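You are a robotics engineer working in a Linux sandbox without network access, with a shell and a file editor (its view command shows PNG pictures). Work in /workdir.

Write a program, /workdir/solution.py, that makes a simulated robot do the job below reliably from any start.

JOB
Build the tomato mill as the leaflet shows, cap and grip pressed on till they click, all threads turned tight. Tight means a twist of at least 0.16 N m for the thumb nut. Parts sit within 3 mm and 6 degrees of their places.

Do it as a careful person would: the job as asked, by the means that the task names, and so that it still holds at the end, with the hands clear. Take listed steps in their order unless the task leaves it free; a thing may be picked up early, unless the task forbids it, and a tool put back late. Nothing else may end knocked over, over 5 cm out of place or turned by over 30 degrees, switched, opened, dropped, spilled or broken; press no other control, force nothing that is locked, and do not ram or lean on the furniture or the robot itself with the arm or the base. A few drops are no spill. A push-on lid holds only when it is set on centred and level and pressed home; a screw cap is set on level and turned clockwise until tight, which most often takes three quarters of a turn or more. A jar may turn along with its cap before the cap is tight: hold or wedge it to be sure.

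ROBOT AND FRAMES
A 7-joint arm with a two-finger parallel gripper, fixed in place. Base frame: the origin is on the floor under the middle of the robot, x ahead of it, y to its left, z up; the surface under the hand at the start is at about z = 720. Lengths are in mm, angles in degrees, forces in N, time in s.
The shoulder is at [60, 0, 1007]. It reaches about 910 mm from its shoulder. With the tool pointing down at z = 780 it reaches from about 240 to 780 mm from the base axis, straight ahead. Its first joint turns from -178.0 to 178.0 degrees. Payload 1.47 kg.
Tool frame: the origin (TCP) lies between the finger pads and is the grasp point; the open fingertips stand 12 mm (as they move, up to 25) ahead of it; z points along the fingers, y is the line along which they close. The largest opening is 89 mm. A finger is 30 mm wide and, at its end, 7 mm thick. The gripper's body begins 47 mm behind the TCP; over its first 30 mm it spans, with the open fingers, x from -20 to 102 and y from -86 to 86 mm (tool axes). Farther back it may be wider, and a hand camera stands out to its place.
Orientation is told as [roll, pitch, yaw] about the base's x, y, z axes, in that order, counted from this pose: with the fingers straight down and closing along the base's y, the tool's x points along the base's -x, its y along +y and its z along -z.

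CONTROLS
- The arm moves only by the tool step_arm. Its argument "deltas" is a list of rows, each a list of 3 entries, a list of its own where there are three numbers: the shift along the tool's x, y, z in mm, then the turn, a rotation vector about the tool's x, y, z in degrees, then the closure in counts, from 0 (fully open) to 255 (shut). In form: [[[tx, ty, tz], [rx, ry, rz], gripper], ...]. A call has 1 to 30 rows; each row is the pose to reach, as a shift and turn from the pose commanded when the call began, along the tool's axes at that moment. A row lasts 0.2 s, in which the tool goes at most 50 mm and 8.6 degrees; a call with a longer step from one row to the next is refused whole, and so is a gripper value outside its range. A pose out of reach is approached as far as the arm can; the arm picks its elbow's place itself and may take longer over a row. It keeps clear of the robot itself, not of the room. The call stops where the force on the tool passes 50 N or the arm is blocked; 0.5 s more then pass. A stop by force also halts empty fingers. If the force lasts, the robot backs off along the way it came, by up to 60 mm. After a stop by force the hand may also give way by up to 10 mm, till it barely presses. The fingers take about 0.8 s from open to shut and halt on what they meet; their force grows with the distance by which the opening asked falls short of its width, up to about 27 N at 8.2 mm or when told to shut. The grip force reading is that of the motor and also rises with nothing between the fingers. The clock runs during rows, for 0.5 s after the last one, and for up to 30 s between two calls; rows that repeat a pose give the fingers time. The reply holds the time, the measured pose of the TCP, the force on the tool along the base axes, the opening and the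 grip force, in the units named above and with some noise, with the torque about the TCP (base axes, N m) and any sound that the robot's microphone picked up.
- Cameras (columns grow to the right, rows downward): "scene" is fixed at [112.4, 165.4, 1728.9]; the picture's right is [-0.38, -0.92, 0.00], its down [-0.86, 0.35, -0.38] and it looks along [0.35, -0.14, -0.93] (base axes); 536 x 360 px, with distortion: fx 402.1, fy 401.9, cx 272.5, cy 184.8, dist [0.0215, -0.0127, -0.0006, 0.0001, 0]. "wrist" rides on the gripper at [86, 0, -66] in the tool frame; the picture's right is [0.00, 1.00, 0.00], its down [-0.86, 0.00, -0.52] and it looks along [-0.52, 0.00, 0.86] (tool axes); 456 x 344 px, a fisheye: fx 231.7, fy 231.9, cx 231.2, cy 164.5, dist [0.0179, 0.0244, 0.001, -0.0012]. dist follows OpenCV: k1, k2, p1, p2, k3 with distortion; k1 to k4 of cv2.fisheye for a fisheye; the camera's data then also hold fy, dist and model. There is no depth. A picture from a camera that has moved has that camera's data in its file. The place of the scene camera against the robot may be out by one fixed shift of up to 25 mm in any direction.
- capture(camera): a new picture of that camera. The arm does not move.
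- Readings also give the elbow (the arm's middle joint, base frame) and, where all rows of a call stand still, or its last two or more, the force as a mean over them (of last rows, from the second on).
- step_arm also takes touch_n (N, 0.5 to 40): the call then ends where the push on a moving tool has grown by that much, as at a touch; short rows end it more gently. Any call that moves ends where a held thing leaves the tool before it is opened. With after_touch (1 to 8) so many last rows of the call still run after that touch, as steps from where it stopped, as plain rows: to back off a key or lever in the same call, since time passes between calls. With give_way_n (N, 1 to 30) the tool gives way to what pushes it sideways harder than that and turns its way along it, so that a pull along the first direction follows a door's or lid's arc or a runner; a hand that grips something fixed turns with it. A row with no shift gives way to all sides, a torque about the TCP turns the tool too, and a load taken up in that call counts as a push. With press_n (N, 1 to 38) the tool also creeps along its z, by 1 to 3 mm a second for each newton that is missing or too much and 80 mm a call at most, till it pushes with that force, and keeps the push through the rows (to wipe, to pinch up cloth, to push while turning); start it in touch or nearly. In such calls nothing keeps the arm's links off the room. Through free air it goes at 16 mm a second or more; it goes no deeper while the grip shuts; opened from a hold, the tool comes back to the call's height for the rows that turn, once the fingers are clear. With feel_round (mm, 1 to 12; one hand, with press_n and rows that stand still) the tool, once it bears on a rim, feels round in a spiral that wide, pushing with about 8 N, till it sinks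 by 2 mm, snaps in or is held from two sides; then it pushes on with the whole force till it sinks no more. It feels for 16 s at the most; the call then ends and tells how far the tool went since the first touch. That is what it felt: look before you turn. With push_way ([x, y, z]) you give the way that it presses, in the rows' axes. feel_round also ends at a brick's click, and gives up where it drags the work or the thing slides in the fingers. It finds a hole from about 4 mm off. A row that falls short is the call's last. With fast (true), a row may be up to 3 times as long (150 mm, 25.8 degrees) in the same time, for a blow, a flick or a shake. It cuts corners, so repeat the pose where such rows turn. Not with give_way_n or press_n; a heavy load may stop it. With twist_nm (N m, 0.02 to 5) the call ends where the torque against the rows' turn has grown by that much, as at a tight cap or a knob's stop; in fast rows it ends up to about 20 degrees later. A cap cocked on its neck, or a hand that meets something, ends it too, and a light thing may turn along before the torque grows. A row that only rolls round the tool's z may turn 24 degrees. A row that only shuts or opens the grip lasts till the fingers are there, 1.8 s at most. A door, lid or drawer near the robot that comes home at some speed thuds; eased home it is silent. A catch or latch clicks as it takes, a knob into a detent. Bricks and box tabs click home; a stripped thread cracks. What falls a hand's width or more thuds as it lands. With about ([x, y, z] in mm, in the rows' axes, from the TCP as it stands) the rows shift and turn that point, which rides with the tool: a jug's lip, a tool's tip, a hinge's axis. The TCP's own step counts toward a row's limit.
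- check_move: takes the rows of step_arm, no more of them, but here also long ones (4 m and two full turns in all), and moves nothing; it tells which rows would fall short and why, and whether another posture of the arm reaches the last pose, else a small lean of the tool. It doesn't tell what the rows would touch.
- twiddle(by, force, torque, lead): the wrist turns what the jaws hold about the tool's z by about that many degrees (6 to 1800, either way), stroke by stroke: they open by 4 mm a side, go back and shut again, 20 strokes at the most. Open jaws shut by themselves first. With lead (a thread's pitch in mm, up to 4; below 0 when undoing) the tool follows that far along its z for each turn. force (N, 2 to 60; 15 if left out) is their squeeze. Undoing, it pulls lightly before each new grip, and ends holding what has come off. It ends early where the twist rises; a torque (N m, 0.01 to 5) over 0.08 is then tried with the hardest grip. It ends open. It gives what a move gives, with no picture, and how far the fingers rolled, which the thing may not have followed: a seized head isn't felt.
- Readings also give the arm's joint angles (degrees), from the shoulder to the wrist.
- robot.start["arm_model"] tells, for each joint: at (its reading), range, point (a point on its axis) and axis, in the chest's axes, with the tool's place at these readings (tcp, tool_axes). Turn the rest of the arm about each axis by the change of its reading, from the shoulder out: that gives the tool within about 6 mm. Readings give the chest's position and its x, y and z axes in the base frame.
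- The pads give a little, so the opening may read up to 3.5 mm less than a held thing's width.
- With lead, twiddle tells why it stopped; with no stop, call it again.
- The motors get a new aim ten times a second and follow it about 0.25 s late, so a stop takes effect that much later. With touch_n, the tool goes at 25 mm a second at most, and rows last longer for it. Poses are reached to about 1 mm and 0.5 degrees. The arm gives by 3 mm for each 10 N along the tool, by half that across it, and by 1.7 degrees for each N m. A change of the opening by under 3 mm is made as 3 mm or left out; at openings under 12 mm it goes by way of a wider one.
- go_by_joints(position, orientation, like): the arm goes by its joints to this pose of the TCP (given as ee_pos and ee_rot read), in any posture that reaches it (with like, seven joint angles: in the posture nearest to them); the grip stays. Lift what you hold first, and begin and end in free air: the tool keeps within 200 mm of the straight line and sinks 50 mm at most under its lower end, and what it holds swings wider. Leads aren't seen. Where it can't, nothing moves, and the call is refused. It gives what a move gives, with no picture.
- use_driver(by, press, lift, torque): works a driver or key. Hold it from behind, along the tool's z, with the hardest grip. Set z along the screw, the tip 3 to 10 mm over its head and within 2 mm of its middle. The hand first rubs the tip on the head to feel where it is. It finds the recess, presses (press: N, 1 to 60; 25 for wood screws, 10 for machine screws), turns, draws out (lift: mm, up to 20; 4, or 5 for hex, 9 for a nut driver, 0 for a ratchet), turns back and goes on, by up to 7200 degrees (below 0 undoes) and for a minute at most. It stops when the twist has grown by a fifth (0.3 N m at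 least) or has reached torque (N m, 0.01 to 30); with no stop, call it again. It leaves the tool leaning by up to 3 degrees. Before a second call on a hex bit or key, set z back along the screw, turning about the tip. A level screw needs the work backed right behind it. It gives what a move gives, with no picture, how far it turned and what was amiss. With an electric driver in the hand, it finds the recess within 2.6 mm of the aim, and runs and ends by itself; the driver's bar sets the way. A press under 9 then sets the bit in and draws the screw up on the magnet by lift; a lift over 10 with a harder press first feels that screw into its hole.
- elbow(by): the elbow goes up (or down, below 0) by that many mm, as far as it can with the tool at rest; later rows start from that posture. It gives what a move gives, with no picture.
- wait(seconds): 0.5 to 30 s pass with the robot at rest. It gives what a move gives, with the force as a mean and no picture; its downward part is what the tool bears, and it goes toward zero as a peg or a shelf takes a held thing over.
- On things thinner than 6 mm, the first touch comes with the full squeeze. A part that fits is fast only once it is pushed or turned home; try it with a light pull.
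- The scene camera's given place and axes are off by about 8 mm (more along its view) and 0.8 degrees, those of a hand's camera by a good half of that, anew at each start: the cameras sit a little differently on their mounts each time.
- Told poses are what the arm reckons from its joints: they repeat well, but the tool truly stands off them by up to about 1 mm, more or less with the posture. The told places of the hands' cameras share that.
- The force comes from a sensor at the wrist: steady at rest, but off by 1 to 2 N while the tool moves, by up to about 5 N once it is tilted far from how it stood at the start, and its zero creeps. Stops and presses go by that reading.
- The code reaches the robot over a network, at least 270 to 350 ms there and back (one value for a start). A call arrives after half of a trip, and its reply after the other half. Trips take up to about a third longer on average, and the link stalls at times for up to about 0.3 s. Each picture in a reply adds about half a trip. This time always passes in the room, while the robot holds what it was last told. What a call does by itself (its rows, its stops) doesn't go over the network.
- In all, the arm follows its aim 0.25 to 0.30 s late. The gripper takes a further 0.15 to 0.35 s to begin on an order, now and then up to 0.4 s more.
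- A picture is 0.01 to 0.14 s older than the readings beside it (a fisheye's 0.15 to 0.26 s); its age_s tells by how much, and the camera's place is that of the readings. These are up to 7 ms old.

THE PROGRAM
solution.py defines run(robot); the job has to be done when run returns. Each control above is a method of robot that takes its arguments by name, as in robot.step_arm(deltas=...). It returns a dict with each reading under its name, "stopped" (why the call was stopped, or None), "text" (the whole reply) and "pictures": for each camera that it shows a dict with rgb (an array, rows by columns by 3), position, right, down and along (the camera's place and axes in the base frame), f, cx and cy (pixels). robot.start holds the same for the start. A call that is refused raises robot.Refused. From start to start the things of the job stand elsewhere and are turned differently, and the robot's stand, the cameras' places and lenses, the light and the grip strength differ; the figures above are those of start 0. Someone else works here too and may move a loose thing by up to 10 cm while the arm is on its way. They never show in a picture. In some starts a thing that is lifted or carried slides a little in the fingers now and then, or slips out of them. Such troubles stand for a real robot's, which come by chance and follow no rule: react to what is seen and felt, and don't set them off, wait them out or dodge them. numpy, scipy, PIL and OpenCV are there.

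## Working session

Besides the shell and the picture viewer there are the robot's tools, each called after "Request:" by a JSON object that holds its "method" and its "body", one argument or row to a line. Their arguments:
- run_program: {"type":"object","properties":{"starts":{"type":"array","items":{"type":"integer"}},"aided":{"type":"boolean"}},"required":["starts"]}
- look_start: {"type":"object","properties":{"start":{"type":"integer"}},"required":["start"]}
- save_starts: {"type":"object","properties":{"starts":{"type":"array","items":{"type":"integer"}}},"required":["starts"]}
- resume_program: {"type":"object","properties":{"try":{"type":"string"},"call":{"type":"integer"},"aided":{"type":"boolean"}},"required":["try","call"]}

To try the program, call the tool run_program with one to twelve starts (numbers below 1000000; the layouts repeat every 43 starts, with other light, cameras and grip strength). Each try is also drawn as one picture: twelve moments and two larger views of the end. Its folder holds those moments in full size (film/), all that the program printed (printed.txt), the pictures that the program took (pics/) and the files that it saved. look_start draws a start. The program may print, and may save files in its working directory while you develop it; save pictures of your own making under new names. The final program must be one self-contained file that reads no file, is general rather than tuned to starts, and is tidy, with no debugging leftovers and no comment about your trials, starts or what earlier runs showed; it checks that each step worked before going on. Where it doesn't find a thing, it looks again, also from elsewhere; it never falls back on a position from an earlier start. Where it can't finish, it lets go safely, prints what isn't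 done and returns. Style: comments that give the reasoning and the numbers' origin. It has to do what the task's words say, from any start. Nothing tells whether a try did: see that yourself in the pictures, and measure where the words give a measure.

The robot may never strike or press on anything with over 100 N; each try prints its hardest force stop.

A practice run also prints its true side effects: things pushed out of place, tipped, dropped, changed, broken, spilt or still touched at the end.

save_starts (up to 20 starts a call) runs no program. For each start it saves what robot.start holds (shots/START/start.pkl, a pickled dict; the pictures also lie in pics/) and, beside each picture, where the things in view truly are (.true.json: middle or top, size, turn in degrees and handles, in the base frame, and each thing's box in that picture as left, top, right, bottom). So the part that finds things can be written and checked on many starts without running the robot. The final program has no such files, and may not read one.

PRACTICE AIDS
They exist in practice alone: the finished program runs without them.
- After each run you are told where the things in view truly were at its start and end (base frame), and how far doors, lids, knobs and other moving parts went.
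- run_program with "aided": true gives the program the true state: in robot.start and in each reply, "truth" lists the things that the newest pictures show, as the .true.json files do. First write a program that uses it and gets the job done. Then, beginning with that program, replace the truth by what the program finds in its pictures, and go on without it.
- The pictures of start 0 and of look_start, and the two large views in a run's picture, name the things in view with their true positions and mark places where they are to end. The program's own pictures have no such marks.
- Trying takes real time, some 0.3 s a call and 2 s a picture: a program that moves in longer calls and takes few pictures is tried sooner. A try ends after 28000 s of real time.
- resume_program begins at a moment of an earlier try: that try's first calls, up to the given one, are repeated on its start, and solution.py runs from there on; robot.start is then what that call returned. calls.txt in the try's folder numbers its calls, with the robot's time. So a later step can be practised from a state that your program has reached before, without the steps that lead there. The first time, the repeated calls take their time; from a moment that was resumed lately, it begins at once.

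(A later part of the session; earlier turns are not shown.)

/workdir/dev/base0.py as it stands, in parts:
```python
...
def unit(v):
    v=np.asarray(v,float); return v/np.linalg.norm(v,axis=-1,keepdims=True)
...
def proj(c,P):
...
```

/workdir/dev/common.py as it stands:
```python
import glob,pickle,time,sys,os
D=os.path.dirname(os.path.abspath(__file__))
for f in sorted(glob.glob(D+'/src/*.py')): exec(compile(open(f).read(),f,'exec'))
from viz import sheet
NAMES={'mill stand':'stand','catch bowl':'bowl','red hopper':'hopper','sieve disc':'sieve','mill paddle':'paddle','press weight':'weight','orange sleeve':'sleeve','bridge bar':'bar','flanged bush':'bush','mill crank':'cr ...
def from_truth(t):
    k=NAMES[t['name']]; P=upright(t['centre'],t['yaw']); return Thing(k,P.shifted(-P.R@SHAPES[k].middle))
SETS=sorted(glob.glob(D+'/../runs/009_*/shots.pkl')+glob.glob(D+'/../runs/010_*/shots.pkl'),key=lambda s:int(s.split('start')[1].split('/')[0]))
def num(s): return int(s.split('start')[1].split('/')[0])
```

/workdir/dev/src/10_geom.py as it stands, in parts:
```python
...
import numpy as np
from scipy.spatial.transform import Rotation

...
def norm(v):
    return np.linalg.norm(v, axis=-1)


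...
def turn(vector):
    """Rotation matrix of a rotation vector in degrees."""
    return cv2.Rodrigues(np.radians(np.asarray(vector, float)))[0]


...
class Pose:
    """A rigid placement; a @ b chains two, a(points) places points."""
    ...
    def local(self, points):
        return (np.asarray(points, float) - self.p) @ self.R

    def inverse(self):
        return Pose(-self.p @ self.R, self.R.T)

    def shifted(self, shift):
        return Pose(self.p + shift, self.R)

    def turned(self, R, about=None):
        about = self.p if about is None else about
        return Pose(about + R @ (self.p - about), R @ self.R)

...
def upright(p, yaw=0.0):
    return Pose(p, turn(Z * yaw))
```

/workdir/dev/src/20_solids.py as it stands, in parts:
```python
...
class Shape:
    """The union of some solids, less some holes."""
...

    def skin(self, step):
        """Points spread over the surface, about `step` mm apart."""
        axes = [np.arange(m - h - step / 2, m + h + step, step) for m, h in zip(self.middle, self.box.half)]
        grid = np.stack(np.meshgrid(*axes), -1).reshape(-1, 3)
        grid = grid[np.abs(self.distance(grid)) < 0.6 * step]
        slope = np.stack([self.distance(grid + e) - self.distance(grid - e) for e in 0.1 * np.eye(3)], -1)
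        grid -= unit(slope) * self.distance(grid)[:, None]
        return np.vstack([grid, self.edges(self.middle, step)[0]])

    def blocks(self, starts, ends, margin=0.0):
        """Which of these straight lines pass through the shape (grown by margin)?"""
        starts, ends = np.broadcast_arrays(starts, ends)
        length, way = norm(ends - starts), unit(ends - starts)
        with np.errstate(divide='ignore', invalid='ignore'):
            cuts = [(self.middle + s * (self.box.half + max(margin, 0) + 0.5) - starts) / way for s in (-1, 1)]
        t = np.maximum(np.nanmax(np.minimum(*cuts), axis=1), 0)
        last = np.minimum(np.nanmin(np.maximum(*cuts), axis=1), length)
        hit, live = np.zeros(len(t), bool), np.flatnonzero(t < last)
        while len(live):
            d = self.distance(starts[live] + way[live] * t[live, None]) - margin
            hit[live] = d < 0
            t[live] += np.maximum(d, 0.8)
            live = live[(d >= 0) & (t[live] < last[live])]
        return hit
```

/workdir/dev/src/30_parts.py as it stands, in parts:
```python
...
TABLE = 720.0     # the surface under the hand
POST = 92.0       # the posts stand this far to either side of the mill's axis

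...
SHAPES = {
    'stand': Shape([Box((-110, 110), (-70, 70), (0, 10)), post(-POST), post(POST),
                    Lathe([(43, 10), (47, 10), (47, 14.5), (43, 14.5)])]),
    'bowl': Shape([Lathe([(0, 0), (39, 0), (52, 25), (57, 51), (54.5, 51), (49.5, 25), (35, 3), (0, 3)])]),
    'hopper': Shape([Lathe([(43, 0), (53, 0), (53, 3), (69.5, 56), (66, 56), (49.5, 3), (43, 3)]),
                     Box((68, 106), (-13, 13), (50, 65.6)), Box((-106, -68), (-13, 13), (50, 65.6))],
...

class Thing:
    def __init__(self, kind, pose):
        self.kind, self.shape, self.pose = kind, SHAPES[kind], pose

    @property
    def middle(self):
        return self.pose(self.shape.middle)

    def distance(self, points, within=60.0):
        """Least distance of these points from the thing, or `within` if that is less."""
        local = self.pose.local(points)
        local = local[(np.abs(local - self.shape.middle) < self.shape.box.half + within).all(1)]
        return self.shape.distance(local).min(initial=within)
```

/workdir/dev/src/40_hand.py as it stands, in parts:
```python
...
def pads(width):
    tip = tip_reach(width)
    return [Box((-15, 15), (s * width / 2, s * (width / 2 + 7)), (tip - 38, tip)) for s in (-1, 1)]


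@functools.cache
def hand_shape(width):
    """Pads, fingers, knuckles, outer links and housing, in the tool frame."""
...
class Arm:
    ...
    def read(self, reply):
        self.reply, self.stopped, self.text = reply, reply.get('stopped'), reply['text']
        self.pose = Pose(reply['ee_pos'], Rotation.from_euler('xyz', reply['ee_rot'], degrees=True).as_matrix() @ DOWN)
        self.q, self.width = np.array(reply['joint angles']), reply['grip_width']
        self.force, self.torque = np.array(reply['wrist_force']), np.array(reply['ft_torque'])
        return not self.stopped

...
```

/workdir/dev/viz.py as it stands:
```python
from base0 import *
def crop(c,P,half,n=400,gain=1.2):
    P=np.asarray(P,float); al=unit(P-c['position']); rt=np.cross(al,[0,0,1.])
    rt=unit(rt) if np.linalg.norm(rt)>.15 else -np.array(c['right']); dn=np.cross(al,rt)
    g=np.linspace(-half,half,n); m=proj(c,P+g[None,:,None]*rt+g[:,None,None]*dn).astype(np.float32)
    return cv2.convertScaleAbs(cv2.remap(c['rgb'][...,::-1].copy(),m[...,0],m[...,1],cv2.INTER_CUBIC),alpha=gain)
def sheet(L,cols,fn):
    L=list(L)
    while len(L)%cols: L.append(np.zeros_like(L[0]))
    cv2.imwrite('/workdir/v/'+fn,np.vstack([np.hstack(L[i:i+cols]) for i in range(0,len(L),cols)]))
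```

View /workdir/v/a.png

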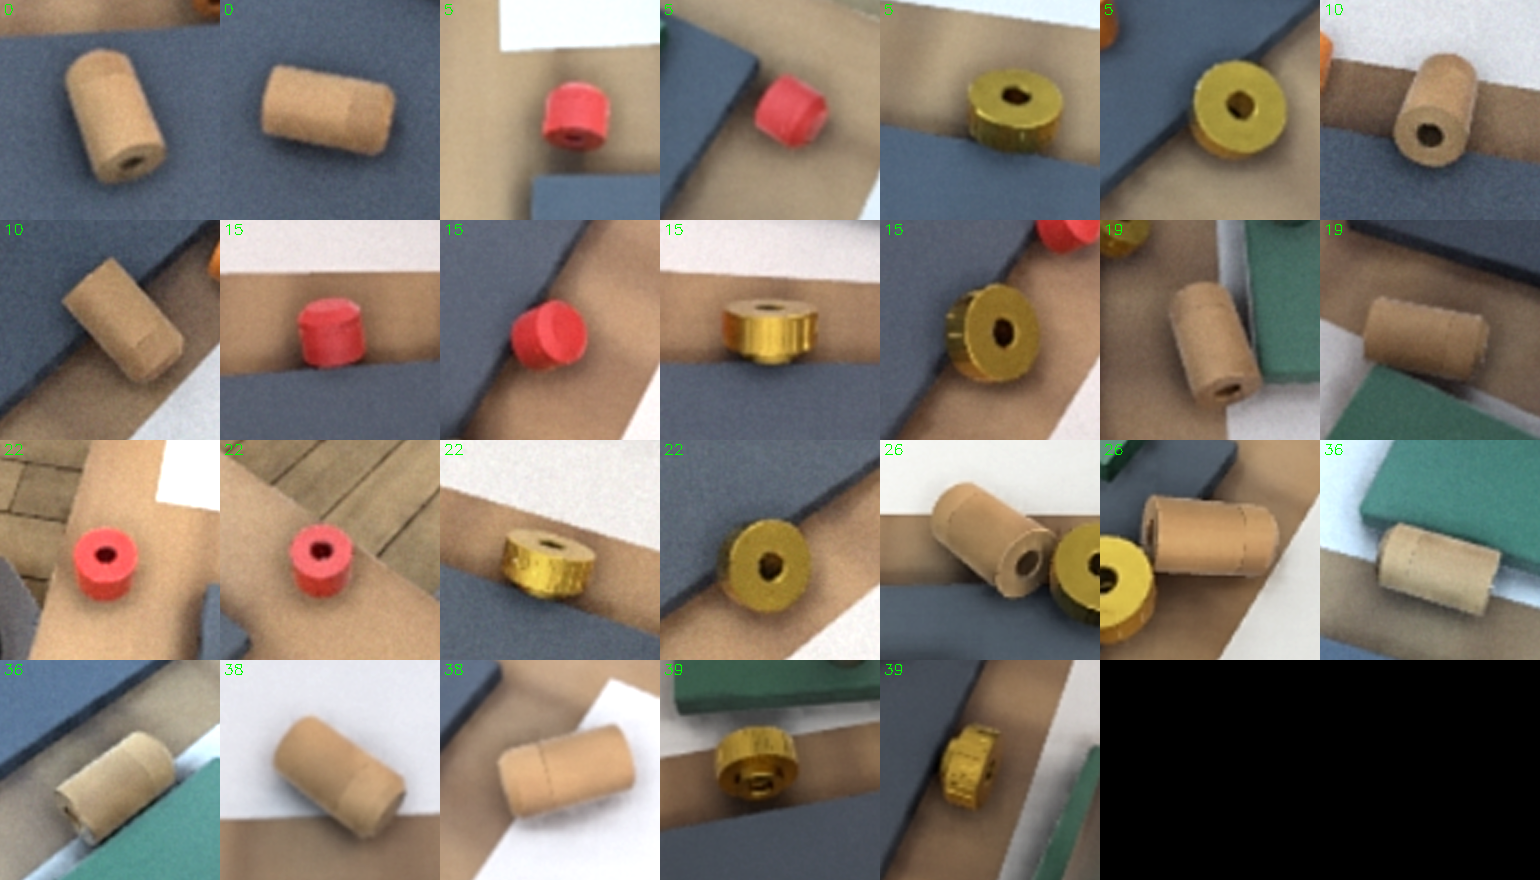

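```bash
cd /workdir/dev && cat > c1.py <<'E'
from common import *
import base0
SK={k:SHAPES[k].skin(max(2,SHAPES[k].radius/12)) for k in NAMES.values()}
res={}
def lg(c): 
    c=np.log(np.asarray(c,float)+4); return np.stack([c[...,0]-c[...,1],c[...,2]-c[...,1],c.mean(-1)],-1)
for f in SETS:
    S=pickle.load(open(f,'rb')); acc={}
    for c in S:
        tool=Pose(c['p'],c['R']); eye=np.array(c['position'])
        for t in c['truth']:
            if 'board' in t['name'] and t['size'][0]==270:
                W=upright([*t['centre'][:2],730],t['yaw'])(np.random.uniform(-1,1,(200,3))*[125,150,0]); k='board'
            else:
                if t['name'] not in NAMES or (t['tilt'] and t['name']!='wooden grip'): continue
                th=from_truth(t); k=th.kind
                if norm(th.middle-eye)>480: continue
                P=SK[th.kind]
                if th.kind=='grip': W=th.middle+np.random.randn(30,3)*2
                else:
                    e=th.pose.local(eye); P=P[~th.shape.blocks(P+unit(e-P)*1.5,e,-.15)]; W=th.pose(P)
                    ok=np.ones(len(P),bool); w=unit(P-e); a=unit(np.cross(w,Z)); b=np.cross(w,a)
                    for d in (a,-a,b,-b): ok&=th.shape.blocks(P+3*d-w*30,P+3*d+w*30)
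                    W=W[ok]
            W=W[~hand_shape(88).blocks(tool.local(W),tool.local(eye),5)]
            uv=base0.proj(c,W).round().astype(int); uv=uv[(uv>5).all(1)&(uv<[450,338]).all(1)]
            acc.setdefault(k,[]).append(c['rgb'][uv[:,1],uv[:,0]])
    res[num(f)]={k:lg(np.vstack(v)) for k,v in acc.items()}
    # white = brightest near-neutral
    A=np.vstack([lg(c['rgb'][:200].reshape(-1,3)[::7]) for c in S[:5]]); A=A[(abs(A[:,:2])<.25).all(1)]; A=A[A[:,2]>np.percentile(A[:,2],70)]
    res[num(f)]['white']=A
    print(num(f),'board',np.median(res[num(f)]['board'],0).round(2),'white',np.median(A,0).round(2),(np.median(res[num(f)]['board'],0)-np.median(A,0)).round(2))
for k in list(SK)+['board']:
    M=[r[k]-np.median(r['white'],0) for r in res.values() if k in r and len(r[k])>10]
    A=np.vstack([m[np.random.randint(len(m),size=300)] for m in M]); med=np.array([np.median(m,0) for m in M])
    print('%-7s'%k,'med',np.median(A,0).round(2),'p10',np.percentile(A,10,0).round(2),'p90',np.percentile(A,90,0).round(2),'startsd',med.std(0).round(2))
E
python c1.py
```

```text
0 board [-0.11  0.15  4.43] white [-0.    0.02  5.12] [-0.11  0.14 -0.69]
2 board [-0.09  0.13  4.51] white [0.01 0.   5.19] [-0.1   0.13 -0.68]
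4 board [-0.09  0.16  4.24] white [0.01 0.02 4.98] [-0.11  0.14 -0.74]
5 board [-0.18  0.17  4.49] white [-0.06  0.04  5.2 ] [-0.11  0.12 -0.71]
10 board [-0.12  0.15  4.33] white [-0.01  0.02  5.04] [-0.11  0.13 -0.71]
14 board [-0.11  0.15  4.48] white [-0.01  0.01  5.13] [-0.1   0.14 -0.66]
15 board [-0.06  0.13  4.43] white [ 0.04 -0.01  5.18] [-0.1   0.13 -0.75]
19 board [-0.11  0.16  4.22] white [0.01 0.01 4.93] [-0.12  0.15 -0.71]
22 board [-0.08  0.09  4.52] white [ 0.01 -0.01  5.28] [-0.09  0.11 -0.77]
26 board [-0.1   0.1   4.45] white [-0.   -0.02  5.24] [-0.1   0.11 -0.79]
27 board [-0.05  0.11  4.62] white [ 0.03 -0.    5.32] [-0.08  0.12 -0.71]
33 board [-0.14  0.19  4.37] white [-0.03  0.04  5.06] [-0.12  0.15 -0.69]
36 board [-0.23  0.21  4.61] white [-0.1   0.03  5.25] [-0.13  0.18 -0.64]
38 board [-0.12  0.17  4.46] white [-0.    0.03  5.13] [-0.11  0.14 -0.67]
39 board [-0.06  0.09  4.24] white [ 0.02 -0.02  5.16] [-0.08  0.11 -0.91]
stand   med [-0.38 -0.12 -0.72] p10 [-0.47 -0.16 -1.05] p90 [-0.1  -0.01 -0.47] startsd [0.01 0.02 0.07]
bowl    med [ 0.   -0.04 -0.1 ] p10 [-0.02 -0.07 -0.39] p90 [ 0.03 -0.01  0.11] startsd [0.01 0.01 0.08]
hopper  med [ 1.15  0.   -1.07] p10 [ 0.59 -0.1  -1.46] p90 [ 1.42  0.11 -0.5 ] startsd [0.05 0.02 0.07]
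sieve   med [-0.02  0.06 -0.11] p10 [-0.05  0.04 -0.31] p90 [-0.01  0.09  0.05] startsd [0.01 0.01 0.08]
paddle  med [-0.07  0.08 -0.15] p10 [-0.09  0.05 -0.76] p90 [-0.04  0.12  0.09] startsd [0.01 0.01 0.06]
weight  med [-0.39  0.41 -0.43] p10 [-0.7   0.31 -1.31] p90 [-0.26  0.56 -0.21] startsd [0.02 0.02 0.19]
sleeve  med [ 0.45 -0.58 -0.75] p10 [ 0.09 -0.98 -1.26] p90 [ 0.65  0.03 -0.23] startsd [0.05 0.08 0.15]
bar     med [-0.36 -0.11 -0.57] p10 [-0.58 -0.17 -1.44] p90 [-0.24 -0.05 -0.37] startsd [0.02 0.01 0.09]
bush    med [ 0.   -0.01 -0.01] p10 [-0.03 -0.05 -0.9 ] p90 [0.04 0.03 0.28] startsd [0.01 0.01 0.16]
crank   med [-0.07  0.09 -0.35] p10 [-0.14  0.06 -1.28] p90 [-0.04  0.18  0.07] startsd [0.01 0.01 0.2 ]
nut     med [ 0.14 -0.74 -0.46] p10 [ 0.01 -1.08 -1.67] p90 [ 0.22 -0.09 -0.11] startsd [0.02 0.05 0.22]
cap     med [ 0.89  0.05 -0.61] p10 [ 0.16 -0.   -1.35] p90 [ 1.29  0.14 -0.36] startsd [0.12 0.02 0.21]
grip    med [ 0.21 -0.29 -0.27] p10 [ 0.18 -0.34 -0.54] p90 [ 0.25 -0.24 -0.12] startsd [0.01 0.03 0.1 ]
board   med [-0.1   0.13 -0.72] p10 [-0.15 -0.04 -1.09] p90 [ 0.12  0.17 -0.2 ] startsd [0.01 0.02 0.06]
```

```bash
cd /workdir/dev && cat > c3.py <<'E'
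from common import *
import base0
L=[]
for f in SETS:
    if num(f) not in (0,26,36,19,38,22): continue
    S=pickle.load(open(f,'rb'))
    g=np.stack(np.meshgrid(np.arange(1000,-100,-2.5),np.arange(900,-600,-2.5),indexing='ij'),-1); G=np.concatenate([g,g[...,:1]*0+735],-1)
    acc=0;ws=0
    for c in S[:5]:
        uv=base0.proj(c,G).astype(np.float32); d=G-c['position']; tool=Pose(c['p'],c['R'])
        ok=(uv>3).all(-1)&(uv<[452,340]).all(-1)&((uv[...,1]<200)|((abs(uv[...,0]-228)<75)&(uv[...,1]<320)))
        w=ok*(400/norm(d))**8
        acc=acc+cv2.remap(c['rgb'],uv[...,0],uv[...,1],cv2.INTER_LINEAR)*w[...,None]; ws=ws+w
    L.append((acc/(ws[...,None]+1e-9))[...,::-1].astype(np.uint8))
    c=S[0]; m=Pose(c['p'],c['R']).inverse()@Pose(c['position'],np.array([c['right'],c['down'],c['along']]).T); print(m.p.round(2),m.R.round(4).tolist(),c['position'],c['right'])
sheet(L,3,'a.png')
E
python c3.py
```

```text
[ 86.78   1.3  -67.54] [[-0.0004, -0.8565, -0.5162], [1.0, 0.0003, -0.0013], [0.0012, -0.5162, 0.8564]] [ 389.1 -277.5 1150.3] [-0.6453 -0.7639 -0.0013]
[ 86.94  -1.43 -67.39] [[0.0015, -0.8556, -0.5177], [1.0001, 0.001, 0.0012], [-0.0005, -0.5177, 0.8556]] [ 390.  -276.3 1150.5] [-0.6434 -0.7656 -0.0019]
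[ 87.02   1.12 -67.1 ] [[-0.0002, -0.8557, -0.5175], [1.0001, 0.0024, -0.0045], [0.0052, -0.5175, 0.8556]] [ -14.7  423.9 1149.6] [ 0.9848  0.1743 -0.0016]
[ 87.33  -0.22 -66.78] [[-0.0009, -0.8559, -0.517], [1.0, 0.0009, -0.0032], [0.0034, -0.5171, 0.856]] [ -15.8  424.8 1149.3] [0.9855 0.1695 0.0028]
[ 88.04   0.19 -66.49] [[-0.0003, -0.8555, -0.5179], [1.0001, -0.0023, 0.003], [-0.0039, -0.5178, 0.8555]] [ 390.  -277.6 1150. ] [-6.432e-01 -7.658e-01  2.000e-04]
[ 86.55   0.14 -67.44] [[0.0016, -0.8556, -0.5175], [1.0, 0.0005, 0.002], [-0.0015, -0.5175, 0.8557]] [ 389.1 -276.7 1149.9] [-0.6429 -0.766   0.0036]
```

View /workdir/v/a.png

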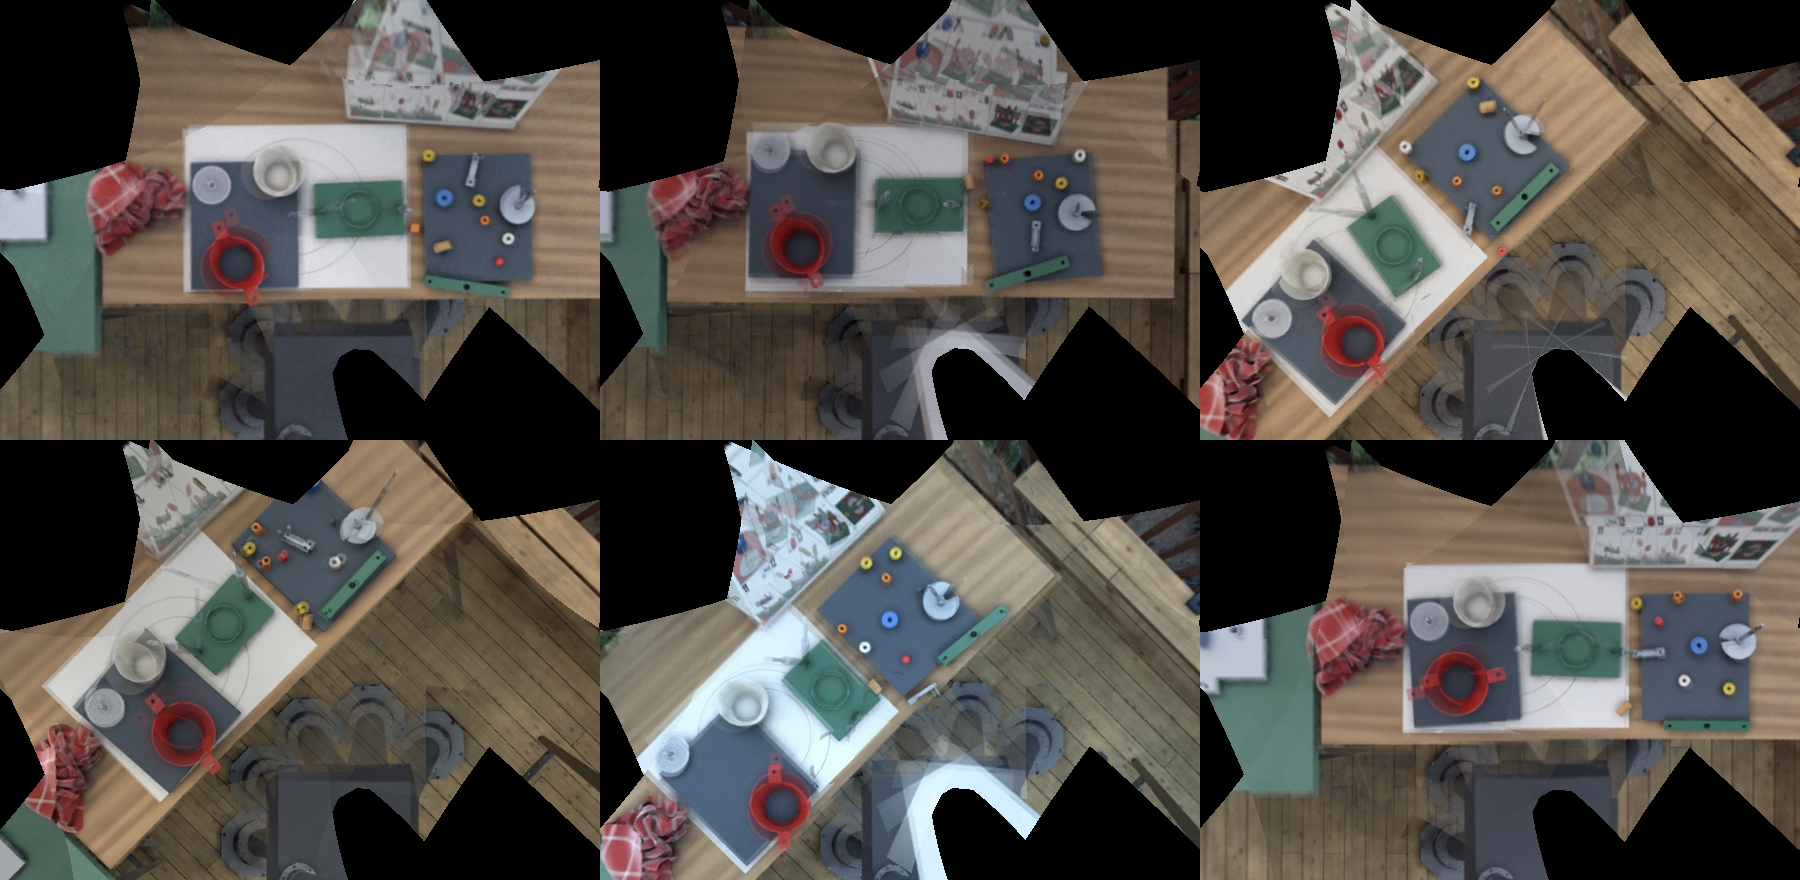

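```bash
cd /workdir/dev && cat > src/50_view.py <<'E'
# ---------------------------------------------------------------- pictures

def tint(rgb):
    """log(red/green), log(blue/green) and log brightness: shade moves only the last."""
    r, g, b = np.moveaxis(np.log(rgb.astype(np.float32) + 4), -1, 0)
    return np.stack([r - g, b - g, (r + g + b) / 3], -1)


# Tints against white, as measured on the parts: the palest and the deepest hue,
# the scatter about the line between them, and the least and greatest brightness.
GREEN = (-0.28, -0.09), (-0.60, -0.17), 0.06, -1.6, 0.2
RED = (0.70, 0.05), (1.90, 0.00), 0.16, -2.0, 0.3
STEEL = (-0.03, 0.05), (-0.09, 0.10), 0.04, -0.45, 0.8
COLOURS = {
    'stand': GREEN, 'bar': GREEN, 'hopper': RED, 'cap': RED, 'sieve': STEEL, 'paddle': STEEL, 'crank': STEEL,
    'bowl': ((0.00, -0.03), (0.03, -0.08), 0.03, -0.55, 0.6),
    'bush': ((0.00, 0.00), (0.02, -0.03), 0.04, -0.40, 0.8),
    'weight': ((-0.27, 0.32), (-0.95, 0.70), 0.09, -1.6, 0.4),
    'sleeve': ((0.44, -0.52), (0.85, -1.35), 0.11, -1.7, 0.4),
    'nut': ((0.08, -0.50), (0.26, -1.45), 0.08, -1.9, 0.6),
    'grip': ((0.19, -0.25), (0.26, -0.35), 0.05, -0.42, 0.4),
    'board': ((-0.08, 0.11), (-0.14, 0.18), 0.04, -1.15, -0.45),
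    'leaflet': ((0.00, 0.00), (-0.01, 0.01), 0.08, -0.75, 0.3),
}


def sample(image, uv, how=cv2.INTER_LINEAR):
    grid = np.float32(uv).reshape(len(uv), -1, 2)
    return cv2.remap(image, grid, None, how).reshape(uv.shape[:-1] + image.shape[2:])


class Camera:
    """The wrist camera: its fisheye lens, its place on the hand, and what white looks like to it."""

    def __init__(self, picture, tool):
        self.focal, self.centre = np.array([picture['f'], picture['fy']]), np.array([picture['cx'], picture['cy']])
        self.dist, self.size = np.array(picture['dist'], float), np.array(picture['rgb'].shape[1::-1])
        axes = Rotation.from_matrix(np.array([picture[k] for k in ('right', 'down', 'along')]).T).as_matrix()
        self.mount = tool.inverse() @ Pose(picture['position'], axes)
        self.white = np.zeros(3, np.float32)

    def project(self, local):
        off = np.maximum(np.hypot(local[..., 0], local[..., 1]), 1e-9)
        angle = np.arctan2(off, local[..., 2])
        scale = angle * np.polyval(np.r_[self.dist[::-1], 1], angle ** 2) / off
        return local[..., :2] * scale[..., None] * self.focal + self.centre

    def frames(self, uv, border=5):
        """Inside the picture? Its corners, beyond 1.1 radians from the middle, are black."""
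        return (np.abs(uv - self.size / 2) < self.size / 2 - border).all(-1) & (norm((uv - self.centre) / self.focal) < 1.1)

    def balance(self, views):
        """White is the brightest grey about: the paper under the work."""
        tints = np.vstack([view.tint[:200:3, ::3].reshape(-1, 3) for view in views])
        grey = tints[(np.abs(tints[:, :2]) < 0.25).all(1)]
        self.white = np.median(grey[grey[:, 2] > np.percentile(grey[:, 2], 70)], axis=0)


class View:
    """A picture, with where the hand was and how far it was open."""

    def __init__(self, camera, rgb, tool, width):
        self.camera, self.tool, self.width = camera, tool, width
        self.lab = cv2.cvtColor(np.float32(rgb) / 255, cv2.COLOR_RGB2Lab) * np.float32([2.55, 1.5, 1.5])
        self.tint = tint(cv2.GaussianBlur(np.float32(rgb), (0, 0), 0.7))
        self.likeness = functools.cache(self.likeness)

    @property
    def pose(self):
        return self.tool @ self.camera.mount

    def project(self, points):
        return self.camera.project(self.pose.local(points))

    def likeness(self, colour):
        """For each pixel, 0 to 1: how well it matches the colour."""
        pale, deep, scatter, darkest, brightest = (np.float32(c) for c in colour)
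        t = self.tint - self.camera.white
        hue, span = t[..., :2] - pale, deep - pale
        off = norm(hue - np.clip(hue @ span / (span @ span), 0, 1)[..., None] * span)
        lit = np.minimum(t[..., 2] - darkest, brightest - t[..., 2])
        return np.exp(-0.5 * (off / scatter) ** 2) * np.clip(0.5 + lit / 0.3, 0, 1)

    @functools.cached_property
    def free(self):
        """1 where the hand is not in the picture."""
        mask = np.ones(self.lab.shape[:2], np.float32)
        for box in hand_shape(round(self.width)).solids[:-2]:
            corners = np.vstack([points for points, _ in box.edges(None, 6)])
            outline = self.camera.project(self.camera.mount.local(corners))
            cv2.fillConvexPoly(mask, cv2.convexHull(np.int32(outline)), 0)
        return cv2.erode(mask, np.ones((9, 9)))

    def sees(self, thing, local, others):
        """Which of these points of the thing are hidden neither by itself, the hand nor other things?"""
        points, eye = thing.pose(local), self.pose.p
        seen = self.camera.frames(self.project(points))
        starts = points + unit(eye - points)
        screens = [(thing.shape, thing.pose, -0.15)] + [(t.shape, t.pose, 0.3) for t in others if t is not thing]
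        if thing.kind != 'pads':
            screens.append((hand_shape(round(self.width)), self.tool, 0.6))
        for shape, pose, margin in screens:
            if seen.any():
                seen[seen] = ~shape.blocks(pose.local(starts[seen]), pose.local(eye), margin)
        return seen

    def outline(self, thing, others):
        """The visible edges of the thing, in its own frame: points some 4 pixels apart, and tangents."""
        step = max(norm(thing.middle - self.pose.p) / 60, thing.shape.radius / 30)
        points, tangents = thing.shape.edges(thing.pose.local(self.pose.p), step)
        seen = self.sees(thing, points, others)
        return points[seen], tangents[seen]

    def match(self, thing, outline, reach):
        """Look across each edge point for the picture's edge, up to `reach` pixels off.

        Gives the points, how many pixels each edge lies off, how clear it is (0 to 1),
        and how many pixels a point would go that way per mm of shift.
        """
        points = thing.pose(outline[0])
        uv = self.project(points)
        slopes = np.stack([self.project(points + 0.1 * e) - uv for e in np.eye(3)], -1) / 0.1
        along = unit(np.einsum('nij,nj->ni', slopes, outline[1] @ thing.pose.R.T))
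        across = along[:, ::-1] * [1, -1]
        offsets = np.arange(-reach - 2, reach + 2.1, 0.5)
        comb = uv[:, None] + across[:, None] * offsets[:, None]
        profile = sum(sample(self.lab, comb + k * along[:, None], cv2.INTER_CUBIC) for k in (-1, 0, 1)) / 3
        contrast = norm(profile[:, 2:] - profile[:, :-2])
        before, here, after = contrast[:, 2:-4], contrast[:, 3:-3], contrast[:, 4:-2]
        merit = (here >= before) * (here > after) * np.sqrt(here) * np.exp(-(offsets[4:-4] / reach) ** 2)
        if thing.kind in COLOURS:       # an edge of the thing has the thing's colour on one side
            like = sample(self.likeness(COLOURS[thing.kind]), comb)
            merit *= 0.35 + np.maximum(like[:, :-8], like[:, 8:])
        best = np.arange(len(uv)), merit.argmax(1)
        a, b, c = before[best], here[best], after[best]
        off = offsets[4:-4][best[1]] + np.clip(0.25 * (a - c) / np.minimum(a - 2 * b + c, -1e-6), -0.5, 0.5)
        clear = np.clip((b - 3) / 10, 0, 1) * (merit[best] > 0)
        return points, off, clear, np.einsum('ni,nij->nj', across, slopes)


FLAT = (20, 20, 0.3, 0.2, 0.2, 20)     # how far a thing may be from where it is thought:
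FREE = (20, 20, 20, 30, 30, 30)        # mm along x, y, z and degrees about them


def fit(groups, views, others, spread=FREE, reaches=(8, 5, 3, 2, 1.5), axes=None, about=None, calibrate=False):
    """Move each group of things, as one body, till its edges lie on those in the pictures.

    Robust Gauss-Newton, with a search that narrows from round to round. `spread` counts along
    `axes` and about the point `about`. With `calibrate` the camera's mount is found too,
    helped by the finger pads, whose place on the hand is known.
    """
    axes = np.eye(3) if axes is None else axes
    camera, count = views[0].camera, len(groups)
    stiffness = np.r_[np.tile(1 / np.square(spread), count), np.full(6, 0.1 if calibrate else 1e12)]
    gone, pivots = np.zeros(6 * count + 6), [(g[0].middle if about is None else about).copy() for g in groups]
    members = [(k, thing, view) for k, group in enumerate(groups) for thing in group for view in views]
    members += [(None, Thing('pads', view.tool, Shape(pads(view.width))), view) for view in views[:3] if calibrate]
    for n, reach in enumerate(reaches):
        if n % 2 == 0:
            outlines = [view.outline(thing, others) for _, thing, view in members]
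        found = []
        for (k, thing, view), outline in zip(members, outlines):
            if len(outline[0]):
                points, off, clear, slope = view.match(thing, outline, reach)
                J, eye = np.zeros((len(off), len(gone))), view.pose
                J[:, -6:] = -np.c_[slope @ eye.R, np.radians(np.cross(points - eye.p, slope)) @ eye.R]
                if k is not None:
                    J[:, 6 * k:6 * k + 6] = np.c_[slope @ axes, np.radians(np.cross(points - pivots[k], slope)) @ axes]
                found.append((J, off, clear))
        if not found:
            return
        J, off, clear = (np.concatenate(f) for f in zip(*found))
        move = np.zeros(len(gone))
        for scale in np.geomspace(2 * reach, max(0.8, reach / 2), 6):
            weight = clear / (1 + ((off - J @ move) / scale) ** 2) ** 2
            move = np.linalg.solve((J.T * weight) @ J + np.diag(stiffness), (J.T * weight) @ off - stiffness * gone)
        gone += move
        camera.mount = camera.mount @ Pose(move[-6:-3], turn(move[-3:]))
        for group, pivot, (shift, spin) in zip(groups, pivots, move.reshape(-1, 2, 3) @ axes.T):
            for thing in group:
                thing.pose = thing.pose.turned(turn(spin), pivot).shifted(shift)
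            pivot += shift


def agreement(thing, views, others):
    """0 to 1: how well the pictures bear out the thing's edges and its colour."""
    edges, colours = [np.zeros(5)], [np.zeros(1)]
    for view in views:
        outline = view.outline(thing, others)
        skin = thing.shape.coat[view.sees(thing, thing.shape.coat, others)]
        if len(outline[0]) and len(skin):
            _, off, clear, slope = view.match(thing, outline, 3)
            edges.append(clear * np.exp(-0.5 * (off / (0.8 + 0.3 * norm(slope))) ** 2))
            colours.append(sample(view.likeness(COLOURS[thing.kind]), view.project(thing.pose(skin))))
    return np.concatenate(edges).mean() * np.sqrt(np.concatenate(colours).mean())


def footprint(thing, cell):
    """A filter for the thing's shape from above: it gives 1 where the colour fills it and no more."""
    skin = thing.pose(thing.shape.skin(cell)) - thing.middle
    band, size = round((5 + thing.shape.radius / 10) / cell), round(thing.shape.radius / cell)
    inside = np.zeros((2 * (size + band) + 3,) * 2, np.float32)
    if thing.kind == 'leaflet':     # it leans: only its foot is near the table
        skin = skin[skin[:, 2] < skin[:, 2].min() + 50]
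    inside[tuple((np.round(skin[:, :2] / cell).astype(int) + len(inside) // 2).T)] = 1
    inside = cv2.morphologyEx(inside, cv2.MORPH_CLOSE, np.ones((3, 3)))
    around = cv2.dilate(inside, cv2.getStructuringElement(cv2.MORPH_ELLIPSE, (2 * band + 1,) * 2)) - inside
    if thing.kind == 'leaflet':
        around[:, round(skin[:, 1].max() / cell) + len(inside) // 2:] = 0
    return inside / inside.sum() - around / around.sum()


def sightings(kind, views, centre, radius, count):
    """The likeliest places for a thing: its colour is mapped onto the table and searched for its footprint."""
    shape = SHAPES[kind]
    cell = np.clip(shape.radius / 22, 2, 6)
    side = np.arange(-radius - shape.radius, radius + shape.radius, cell)
    grid = np.stack(np.meshgrid(centre[0] + side, centre[1] + side, [TABLE + SEEN_AT.get(kind, 20)], indexing='ij'), -1)
    grid = grid[:, :, 0]
    total, weights = np.zeros(grid.shape[:2], np.float32), np.full(grid.shape[:2], 1e-6, np.float32)
    for view in views:
        uv = view.project(grid)
        weight = view.camera.frames(uv) * sample(view.free, uv) * (400 / norm(grid - view.pose.p)) ** 8
        total += weight * sample(view.likeness(COLOURS[kind]), uv)
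        weights += weight
    colour, poses, answers = total / weights, [], []
    for lean in RESTS.get(kind, [np.eye(3)]):
        mask = footprint(Thing(kind, Pose(R=lean)), cell)
        for yaw in range(0, PERIOD.get(kind, 1), 6 if shape.radius > 100 else 20):
            spin = cv2.getRotationMatrix2D((len(mask) // 2,) * 2, yaw, 1)
            answers.append(cv2.filter2D(colour, -1, cv2.warpAffine(mask, spin, mask.shape)))
            poses.append(turn(Z * yaw) @ lean)
    answer = np.max(answers, axis=0) * (norm(grid[..., :2] - centre[:2]) < radius)
    for _ in range(count):
        at = np.unravel_index(answer.argmax(), answer.shape)
        if answer[at] < 0.12:
            return
        R = poses[np.argmax([a[at] for a in answers])]
        yield rested(kind, R, grid[at], TABLE if kind in ('stand', 'board', 'leaflet') else BOARD), answer[at]
        answer[norm(grid - grid[at]) < 0.9 * shape.radius] = 0


def rested(kind, R, place, floor):
    """A thing turned by R, with its middle over `place` and its lowest point at `floor`."""
    shape = SHAPES[kind]
    return Thing(kind, Pose([*(place - R @ shape.middle)[:2], floor - (shape.skin(4) @ R[2]).min()], R))
E
python - <<'E'
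import re
p='/workdir/dev/src/30_parts.py'; s=open(p).read()
s=s.replace("POST = 92.0 ","BOARD = 730.0     # the top of the two boards on which the parts are laid out\nPOST = 92.0 ")
s=s.replace('''    def __init__(self, kind, pose):
        self.kind, self.shape, self.pose = kind, SHAPES[kind], pose
''','''    def __init__(self, kind, pose, shape=None):
        self.kind, self.shape, self.pose = kind, shape or SHAPES[kind], pose
''')
s=s.replace('''

class Thing:''','''
# After this turn about the vertical a thing at rest looks the same again; the others are round.
PERIOD = {'stand': 180, 'hopper': 180, 'bar': 180, 'board': 180, 'grip': 180, 'paddle': 360, 'crank': 360, 'leaflet': 360}
# Ways to lie, where the footprint depends on it; the leaflet leans at 63 degrees.
RESTS = {'grip': [turn(Y * 90), turn(Y * 0)], 'crank': [turn(X * a) for a in (0, 90)], 'leaflet': [turn(X * 63)]}
# Height over the table of what shows of a thing from above; 20 for the small parts.
SEEN_AT = {'stand': 10, 'board': 10, 'sieve': 12, 'hopper': 50, 'bowl': 50, 'paddle': 28}


class Thing:''')
open(p,'w').write(s)
p='/workdir/dev/src/20_solids.py'; s=open(p).read()
s=s.replace('''    def skin(self, step):''','''    @functools.cache
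    def skin(self, step):''')
s=s.replace('''    def blocks(self''','''    @functools.cached_property
    def coat(self):
        """Surface points well away from the edges, where a picture shows the thing's own colour."""
        step = max(2.0, self.radius / 12)
        points = self.skin(step)
        away = KDTree(self.edges(self.middle, step / 2)[0]).query(points)[0]
        return points[away > min(step, np.percentile(away, 75))]

    def blocks(self''')
open(p,'w').write(s)
p='/workdir/dev/src/10_geom.py'; s=open(p).read()
s=s.replace("from scipy.spatial.transform","from scipy.spatial import KDTree\nfrom scipy.spatial.transform")
open(p,'w').write(s)
E
cat >> common.py <<'E'
def load(f):
    S=pickle.load(open(f,'rb')); c=S[0]; cam=Camera(c,Pose(c['p'],c['R']))
    V=[View(cam,c['rgb'],Pose(c['p'],c['R']),c['w']) for c in S]
    for v,c in zip(V,S): v.tag=c['tag']; v.truth=c['truth']; v.rgb=c['rgb']
    cam.balance(V[:5]); return cam,V
def overlay(v,things,P,half,n=300,gain=1.1,others=()):
    k=v.pose; P=np.asarray(P,float); al=unit(P-k.p); rt=np.cross(al,Z); rt=unit(rt) if norm(rt)>.15 else unit(np.cross(al,k.R[:,1])); dn=np.cross(al,rt)
    g=np.linspace(-half,half,n); m=v.project(P+g[None,:,None]*rt+g[:,None,None]*dn).astype(np.float32)
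    im=cv2.convertScaleAbs(cv2.remap(v.rgb[...,::-1].copy(),m[...,0],m[...,1],cv2.INTER_CUBIC),alpha=gain)
    for t in things:
        q=t.pose(v.outline(t,list(things)+list(others))[0])-k.p; q=q/(q@al)[:,None]*norm(P-k.p)
        for x,y in zip(q@rt,q@dn): cv2.circle(im,(int(((x/half+1)/2*(n-1))*16),int(((y/half+1)/2*(n-1))*16)),16,(255,0,255),-1,cv2.LINE_AA,4)
    return im
def label(im,s):
    for i,l in enumerate(s.split('\n')): cv2.putText(im,l,(3,13+14*i),0,.45,(0,255,0))
    return im
E
cat > d1.py <<'E'
from common import *
N2=dict(NAMES); N2.update({'mill leaflet':'leaflet','mill parts board':'board'})
for f in SETS:
    cam,V=load(f); T={}
    for v in V[:5]:
        for t in v.truth:
            k=N2.get(t['name'],'board' if 'board' in t['name'] else None)
            if k: T[k,tuple(t['centre'])]=t
    out=[]; t0=time.time()
    for kind in SHAPES:
        tr=[(np.array(c),t) for (k,c),t in T.items() if k==kind]; s=''
        for th,a in sightings(kind,V[:5],np.array([400,150,0]),750,len(tr)+2):
            d=min([norm((th.middle-c)[:2]) for c,t in tr]+[999])
            s+=' %.2f'%a+('(%.0f)'%d if d<25+th.shape.radius/8 else '')
        out.append(kind+s)
    print(num(f),'%.1fs'%(time.time()-t0),'; '.join(out))
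E
python d1.py
```

```text
0 7.0s stand 0.82(4) 0.55 0.44; bowl 0.59(4) 0.23 0.22; hopper 0.63(6) 0.28 0.16; sieve 0.76(6) 0.68 0.43; paddle 0.73(4) 0.57 0.43; weight 0.54(6) 0.15; sleeve 0.57(4) 0.49(3); bar 0.71(6) 0.49 0.49; bush 0.80(5) 0.48 0.46; nut 0.76(5) 0.75(6); crank 0.62(6) 0.48 0.44; cap 0.82(5) 0.46 0.39; grip 0.61(7) 0.41 0.39; board 0.67(2) 0.46(4) 0.30 0.18; leaflet 0.54 0.53
2 6.9s stand 0.78(5) 0.50 0.29; bowl 0.72(8) 0.21 0.19; hopper 0.59(11) 0.32 0.14; sieve 0.71(15) 0.66 0.39; paddle 0.76(9) 0.58 0.44; weight 0.65(7) 0.39 0.27; sleeve 0.52(6) 0.50(11); bar 0.72(6) 0.45 0.44; bush 0.73(11) 0.57 0.42; nut 0.73(10) 0.72(10); crank 0.63(8) 0.52 0.48; cap 0.73(8) 0.43 0.39; grip 0.60(14) 0.34 0.33; board 0.57(9) 0.41(20) 0.26 0.17; leaflet 0.75 0.62
4 7.1s stand 0.83(3) 0.54 0.42; bowl 0.71(7) 0.26 0.21; hopper 0.63(1) 0.31 0.15; sieve 0.71(4) 0.70 0.58; paddle 0.77(6) 0.61 0.53; weight 0.55(2) 0.15 0.13(28); sleeve 0.59(7) 0.58(6); bar 0.86(5) 0.55 0.50; bush 0.59(2) 0.48 0.46; nut 0.75(5) 0.70(5); crank 0.63(4) 0.49 0.45; cap 0.80(4) 0.47 0.43; grip 0.53(3) 0.44 0.42; board 0.66(5) 0.39(4) 0.23 0.14; leaflet 0.72 0.57
5 7.2s stand 0.83(9) 0.56 0.46; bowl 0.58(10) 0.27 0.27; hopper 0.63(6) 0.29 0.16; sieve 0.77(10) 0.70 0.46; paddle 0.71(8) 0.65 0.49; weight 0.54(8) 0.28 0.17; sleeve 0.47(9) 0.42(9); bar 0.78(5) 0.54 0.47; bush 0.58(14) 0.49 0.43; nut 0.78(11) 0.70(8); crank 0.69(9) 0.55 0.42; cap 0.63(7) 0.47 0.41; grip 0.59(7) 0.43 0.42; board 0.56(11) 0.53(9) 0.27 0.17; leaflet 0.82 0.73
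10 7.1s stand 0.81(4) 0.18 0.14; bowl 0.67(3) 0.21 0.18; hopper 0.60(1) 0.32 0.13; sieve 0.69(6) 0.65 0.29; paddle 0.68(5) 0.54 0.28; weight 0.48(4); sleeve 0.63(5) 0.55(2); bar 0.73(5) 0.43 0.42; bush 0.67(4) 0.42 0.39; nut 0.75(5) 0.72(7); crank 0.65(6) 0.44 0.36; cap 0.65(9) 0.54 0.47; grip 0.55(5) 0.45 0.42; board 0.53(10) 0.37(10) 0.28 0.20; leaflet 0.63 0.56
14 7.3s stand 0.84(4) 0.18 0.13; bowl 0.68(9) 0.23 0.22; hopper 0.59(7) 0.18 0.13; sieve 0.65 0.64(7) 0.27; paddle 0.71(8) 0.48 0.29; weight 0.79(3) 0.14; sleeve 0.47(8) 0.45(6); bar 0.75(8) 0.48 0.46; bush 0.73(6) 0.41 0.39; nut 0.73(4) 0.41(10); crank 0.62(4) 0.43 0.38; cap 0.74(6) 0.60 0.50; grip 0.60(8) 0.46 0.43; board 0.64(9) 0.48(9) 0.25 0.21; leaflet 0.63 0.58
15 7.1s stand 0.86(4) 0.52 0.40; bowl 0.56(7) 0.26 0.24; hopper 0.54(3) 0.27 0.15; sieve 0.76(7) 0.69 0.38; paddle 0.69(9) 0.65 0.45; weight 0.58(6) 0.18 0.17; sleeve 0.54(9) 0.47(9); bar 0.80(8) 0.48 0.48; bush 0.63(9) 0.47 0.46; nut 0.73(13) 0.61(3); crank 0.54(7) 0.45 0.44; cap 0.67(6) 0.56 0.50; grip 0.42 0.41 0.41(10); board 0.62(13) 0.53(11) 0.20 0.13; leaflet 0.86 0.72
19 7.0s stand 0.80(3) 0.51 0.38; bowl 0.68(4) 0.19 0.18; hopper 0.59(3) 0.32 0.15; sieve 0.73 0.58(2) 0.34; paddle 0.74(5) 0.44 0.41; weight 0.52(3) 0.35 0.23; sleeve 0.56(5) 0.46(3); bar 0.74(7) 0.48 0.45; bush 0.65(5) 0.46 0.43; nut 0.67(2) 0.36(8); crank 0.55(4) 0.51 0.49; cap 0.62(3) 0.51 0.40; grip 0.47(4) 0.43 0.37; board 0.61(3) 0.51(9) 0.28 0.15; leaflet 0.56 0.51
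22 6.8s stand 0.76(8) 0.20 0.13; bowl 0.63(12) 0.24 0.24; hopper 0.52(7) 0.26; sieve 0.74(10) 0.62 0.20; paddle 0.67(5) 0.57 0.19; weight 0.59(9); sleeve 0.46(8) 0.45(6); bar 0.75(5) 0.41 0.40; bush 0.71(14) 0.48 0.40; nut 0.72(9) 0.46(5); crank 0.53(5) 0.45 0.41; cap 0.62(6) 0.46 0.43; grip 0.49(11) 0.44 0.43; board 0.59(7) 0.41(7) 0.17 0.15; leaflet 0.69 0.62
26 6.7s stand 0.80(5) 0.38 0.30; bowl 0.52(5) 0.39 0.29; hopper 0.57(3) 0.22 0.12; sieve 0.69(4) 0.58 0.17; paddle 0.67 0.65(1) 0.17; weight 0.21(9); sleeve 0.50(6) 0.42(4) 0.20(20); bar 0.79(1) 0.48 0.48; bush 0.56(8) 0.48 0.44; nut 0.66(5) 0.60(3); crank 0.50(4) 0.38 0.34; cap 0.63(4) 0.56 0.50; grip 0.50 0.40 0.40(4); board 0.53 0.38(3) 0.17; leaflet 0.75 0.61
27 6.6s stand 0.75(8) 0.47 0.30; bowl 0.70(9) 0.26 0.22; hopper 0.61(8) 0.30 0.14; sieve 0.73 0.70(7) 0.46; paddle 0.78(7) 0.50 0.42; weight 0.73(5) 0.17; sleeve 0.56(8) 0.48(6); bar 0.74(9) 0.55 0.48; bush 0.74(10) 0.44 0.39; nut 0.82(7) 0.82(6); crank 0.57(5) 0.52 0.48; cap 0.74(6) 0.42 0.39; grip 0.59(15) 0.43 0.38; board 0.71(12) 0.38(6) 0.14 0.12; leaflet 0.69 0.58
33 7.1s stand 0.82(4) 0.17 0.14; bowl 0.67(3) 0.20 0.20; hopper 0.64(5) 0.17 0.13; sieve 0.67(4) 0.64 0.24; paddle 0.70(1) 0.55 0.25; weight 0.50(2) 0.23 0.16; sleeve 0.56(2) 0.52(4); bar 0.68(4) 0.46 0.43; bush 0.65(2) 0.52 0.47; nut 0.77(4) 0.76(4); crank 0.65(2) 0.56 0.48; cap 0.65(3) 0.59 0.49; grip 0.56(9) 0.40 0.36; board 0.58(1) 0.54(6) 0.29 0.22; leaflet 0.51 0.47
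36 7.3s stand 0.56(5); bowl 0.38 0.34 0.29; hopper 0.65(4) 0.33 0.13; sieve 0.59 0.35(27) 0.32; paddle 0.57(5) 0.39 0.36; weight 0.43(7) 0.21 0.13(21); sleeve 0.49(5) 0.38(2); bar 0.38(5) 0.25 0.25; bush 0.73(6) 0.47 0.42; nut 0.62(2) 0.59(3); crank 0.49(10) 0.44 0.44; cap 0.53(6) 0.52 0.51; grip 0.37(4) 0.27 0.22; board 0.63(5) 0.52(5) 0.26 0.21; leaflet 0.51 0.48
38 7.0s stand 0.84(6) 0.54 0.42; bowl 0.59(6) 0.23 0.21; hopper 0.69(2) 0.27 0.13; sieve 0.76(4) 0.70 0.43; paddle 0.74(6) 0.65 0.44; weight 0.53(7) 0.19 0.17; sleeve 0.52(9) 0.52(7); bar 0.73(8) 0.51 0.51; bush 0.78(4) 0.47 0.46; nut 0.82(3) 0.68(5); crank 0.66(5) 0.46 0.45; cap 0.71(5) 0.46 0.43; grip 0.61(6) 0.47 0.42; board 0.70(7) 0.44(5) 0.31 0.20; leaflet 0.66 0.58
39 6.7s stand 0.70(9) 0.19; bowl 0.62(5) 0.34 0.32; hopper 0.58(6) 0.32; sieve 0.71(11) 0.61 0.21; paddle 0.62(7) 0.55 0.19; weight 0.66(5); sleeve 0.48(6) 0.44(8); bar 0.66(7) 0.38 0.36; bush 0.66(5) 0.48 0.48; nut 0.66(9) 0.27(5); crank 0.54(6) 0.42 0.36; cap 0.65 0.63(10) 0.44; grip 0.40(10) 0.38 0.37; board 0.53(8) 0.32(13) 0.18 0.12; leaflet 0.82 0.78
```

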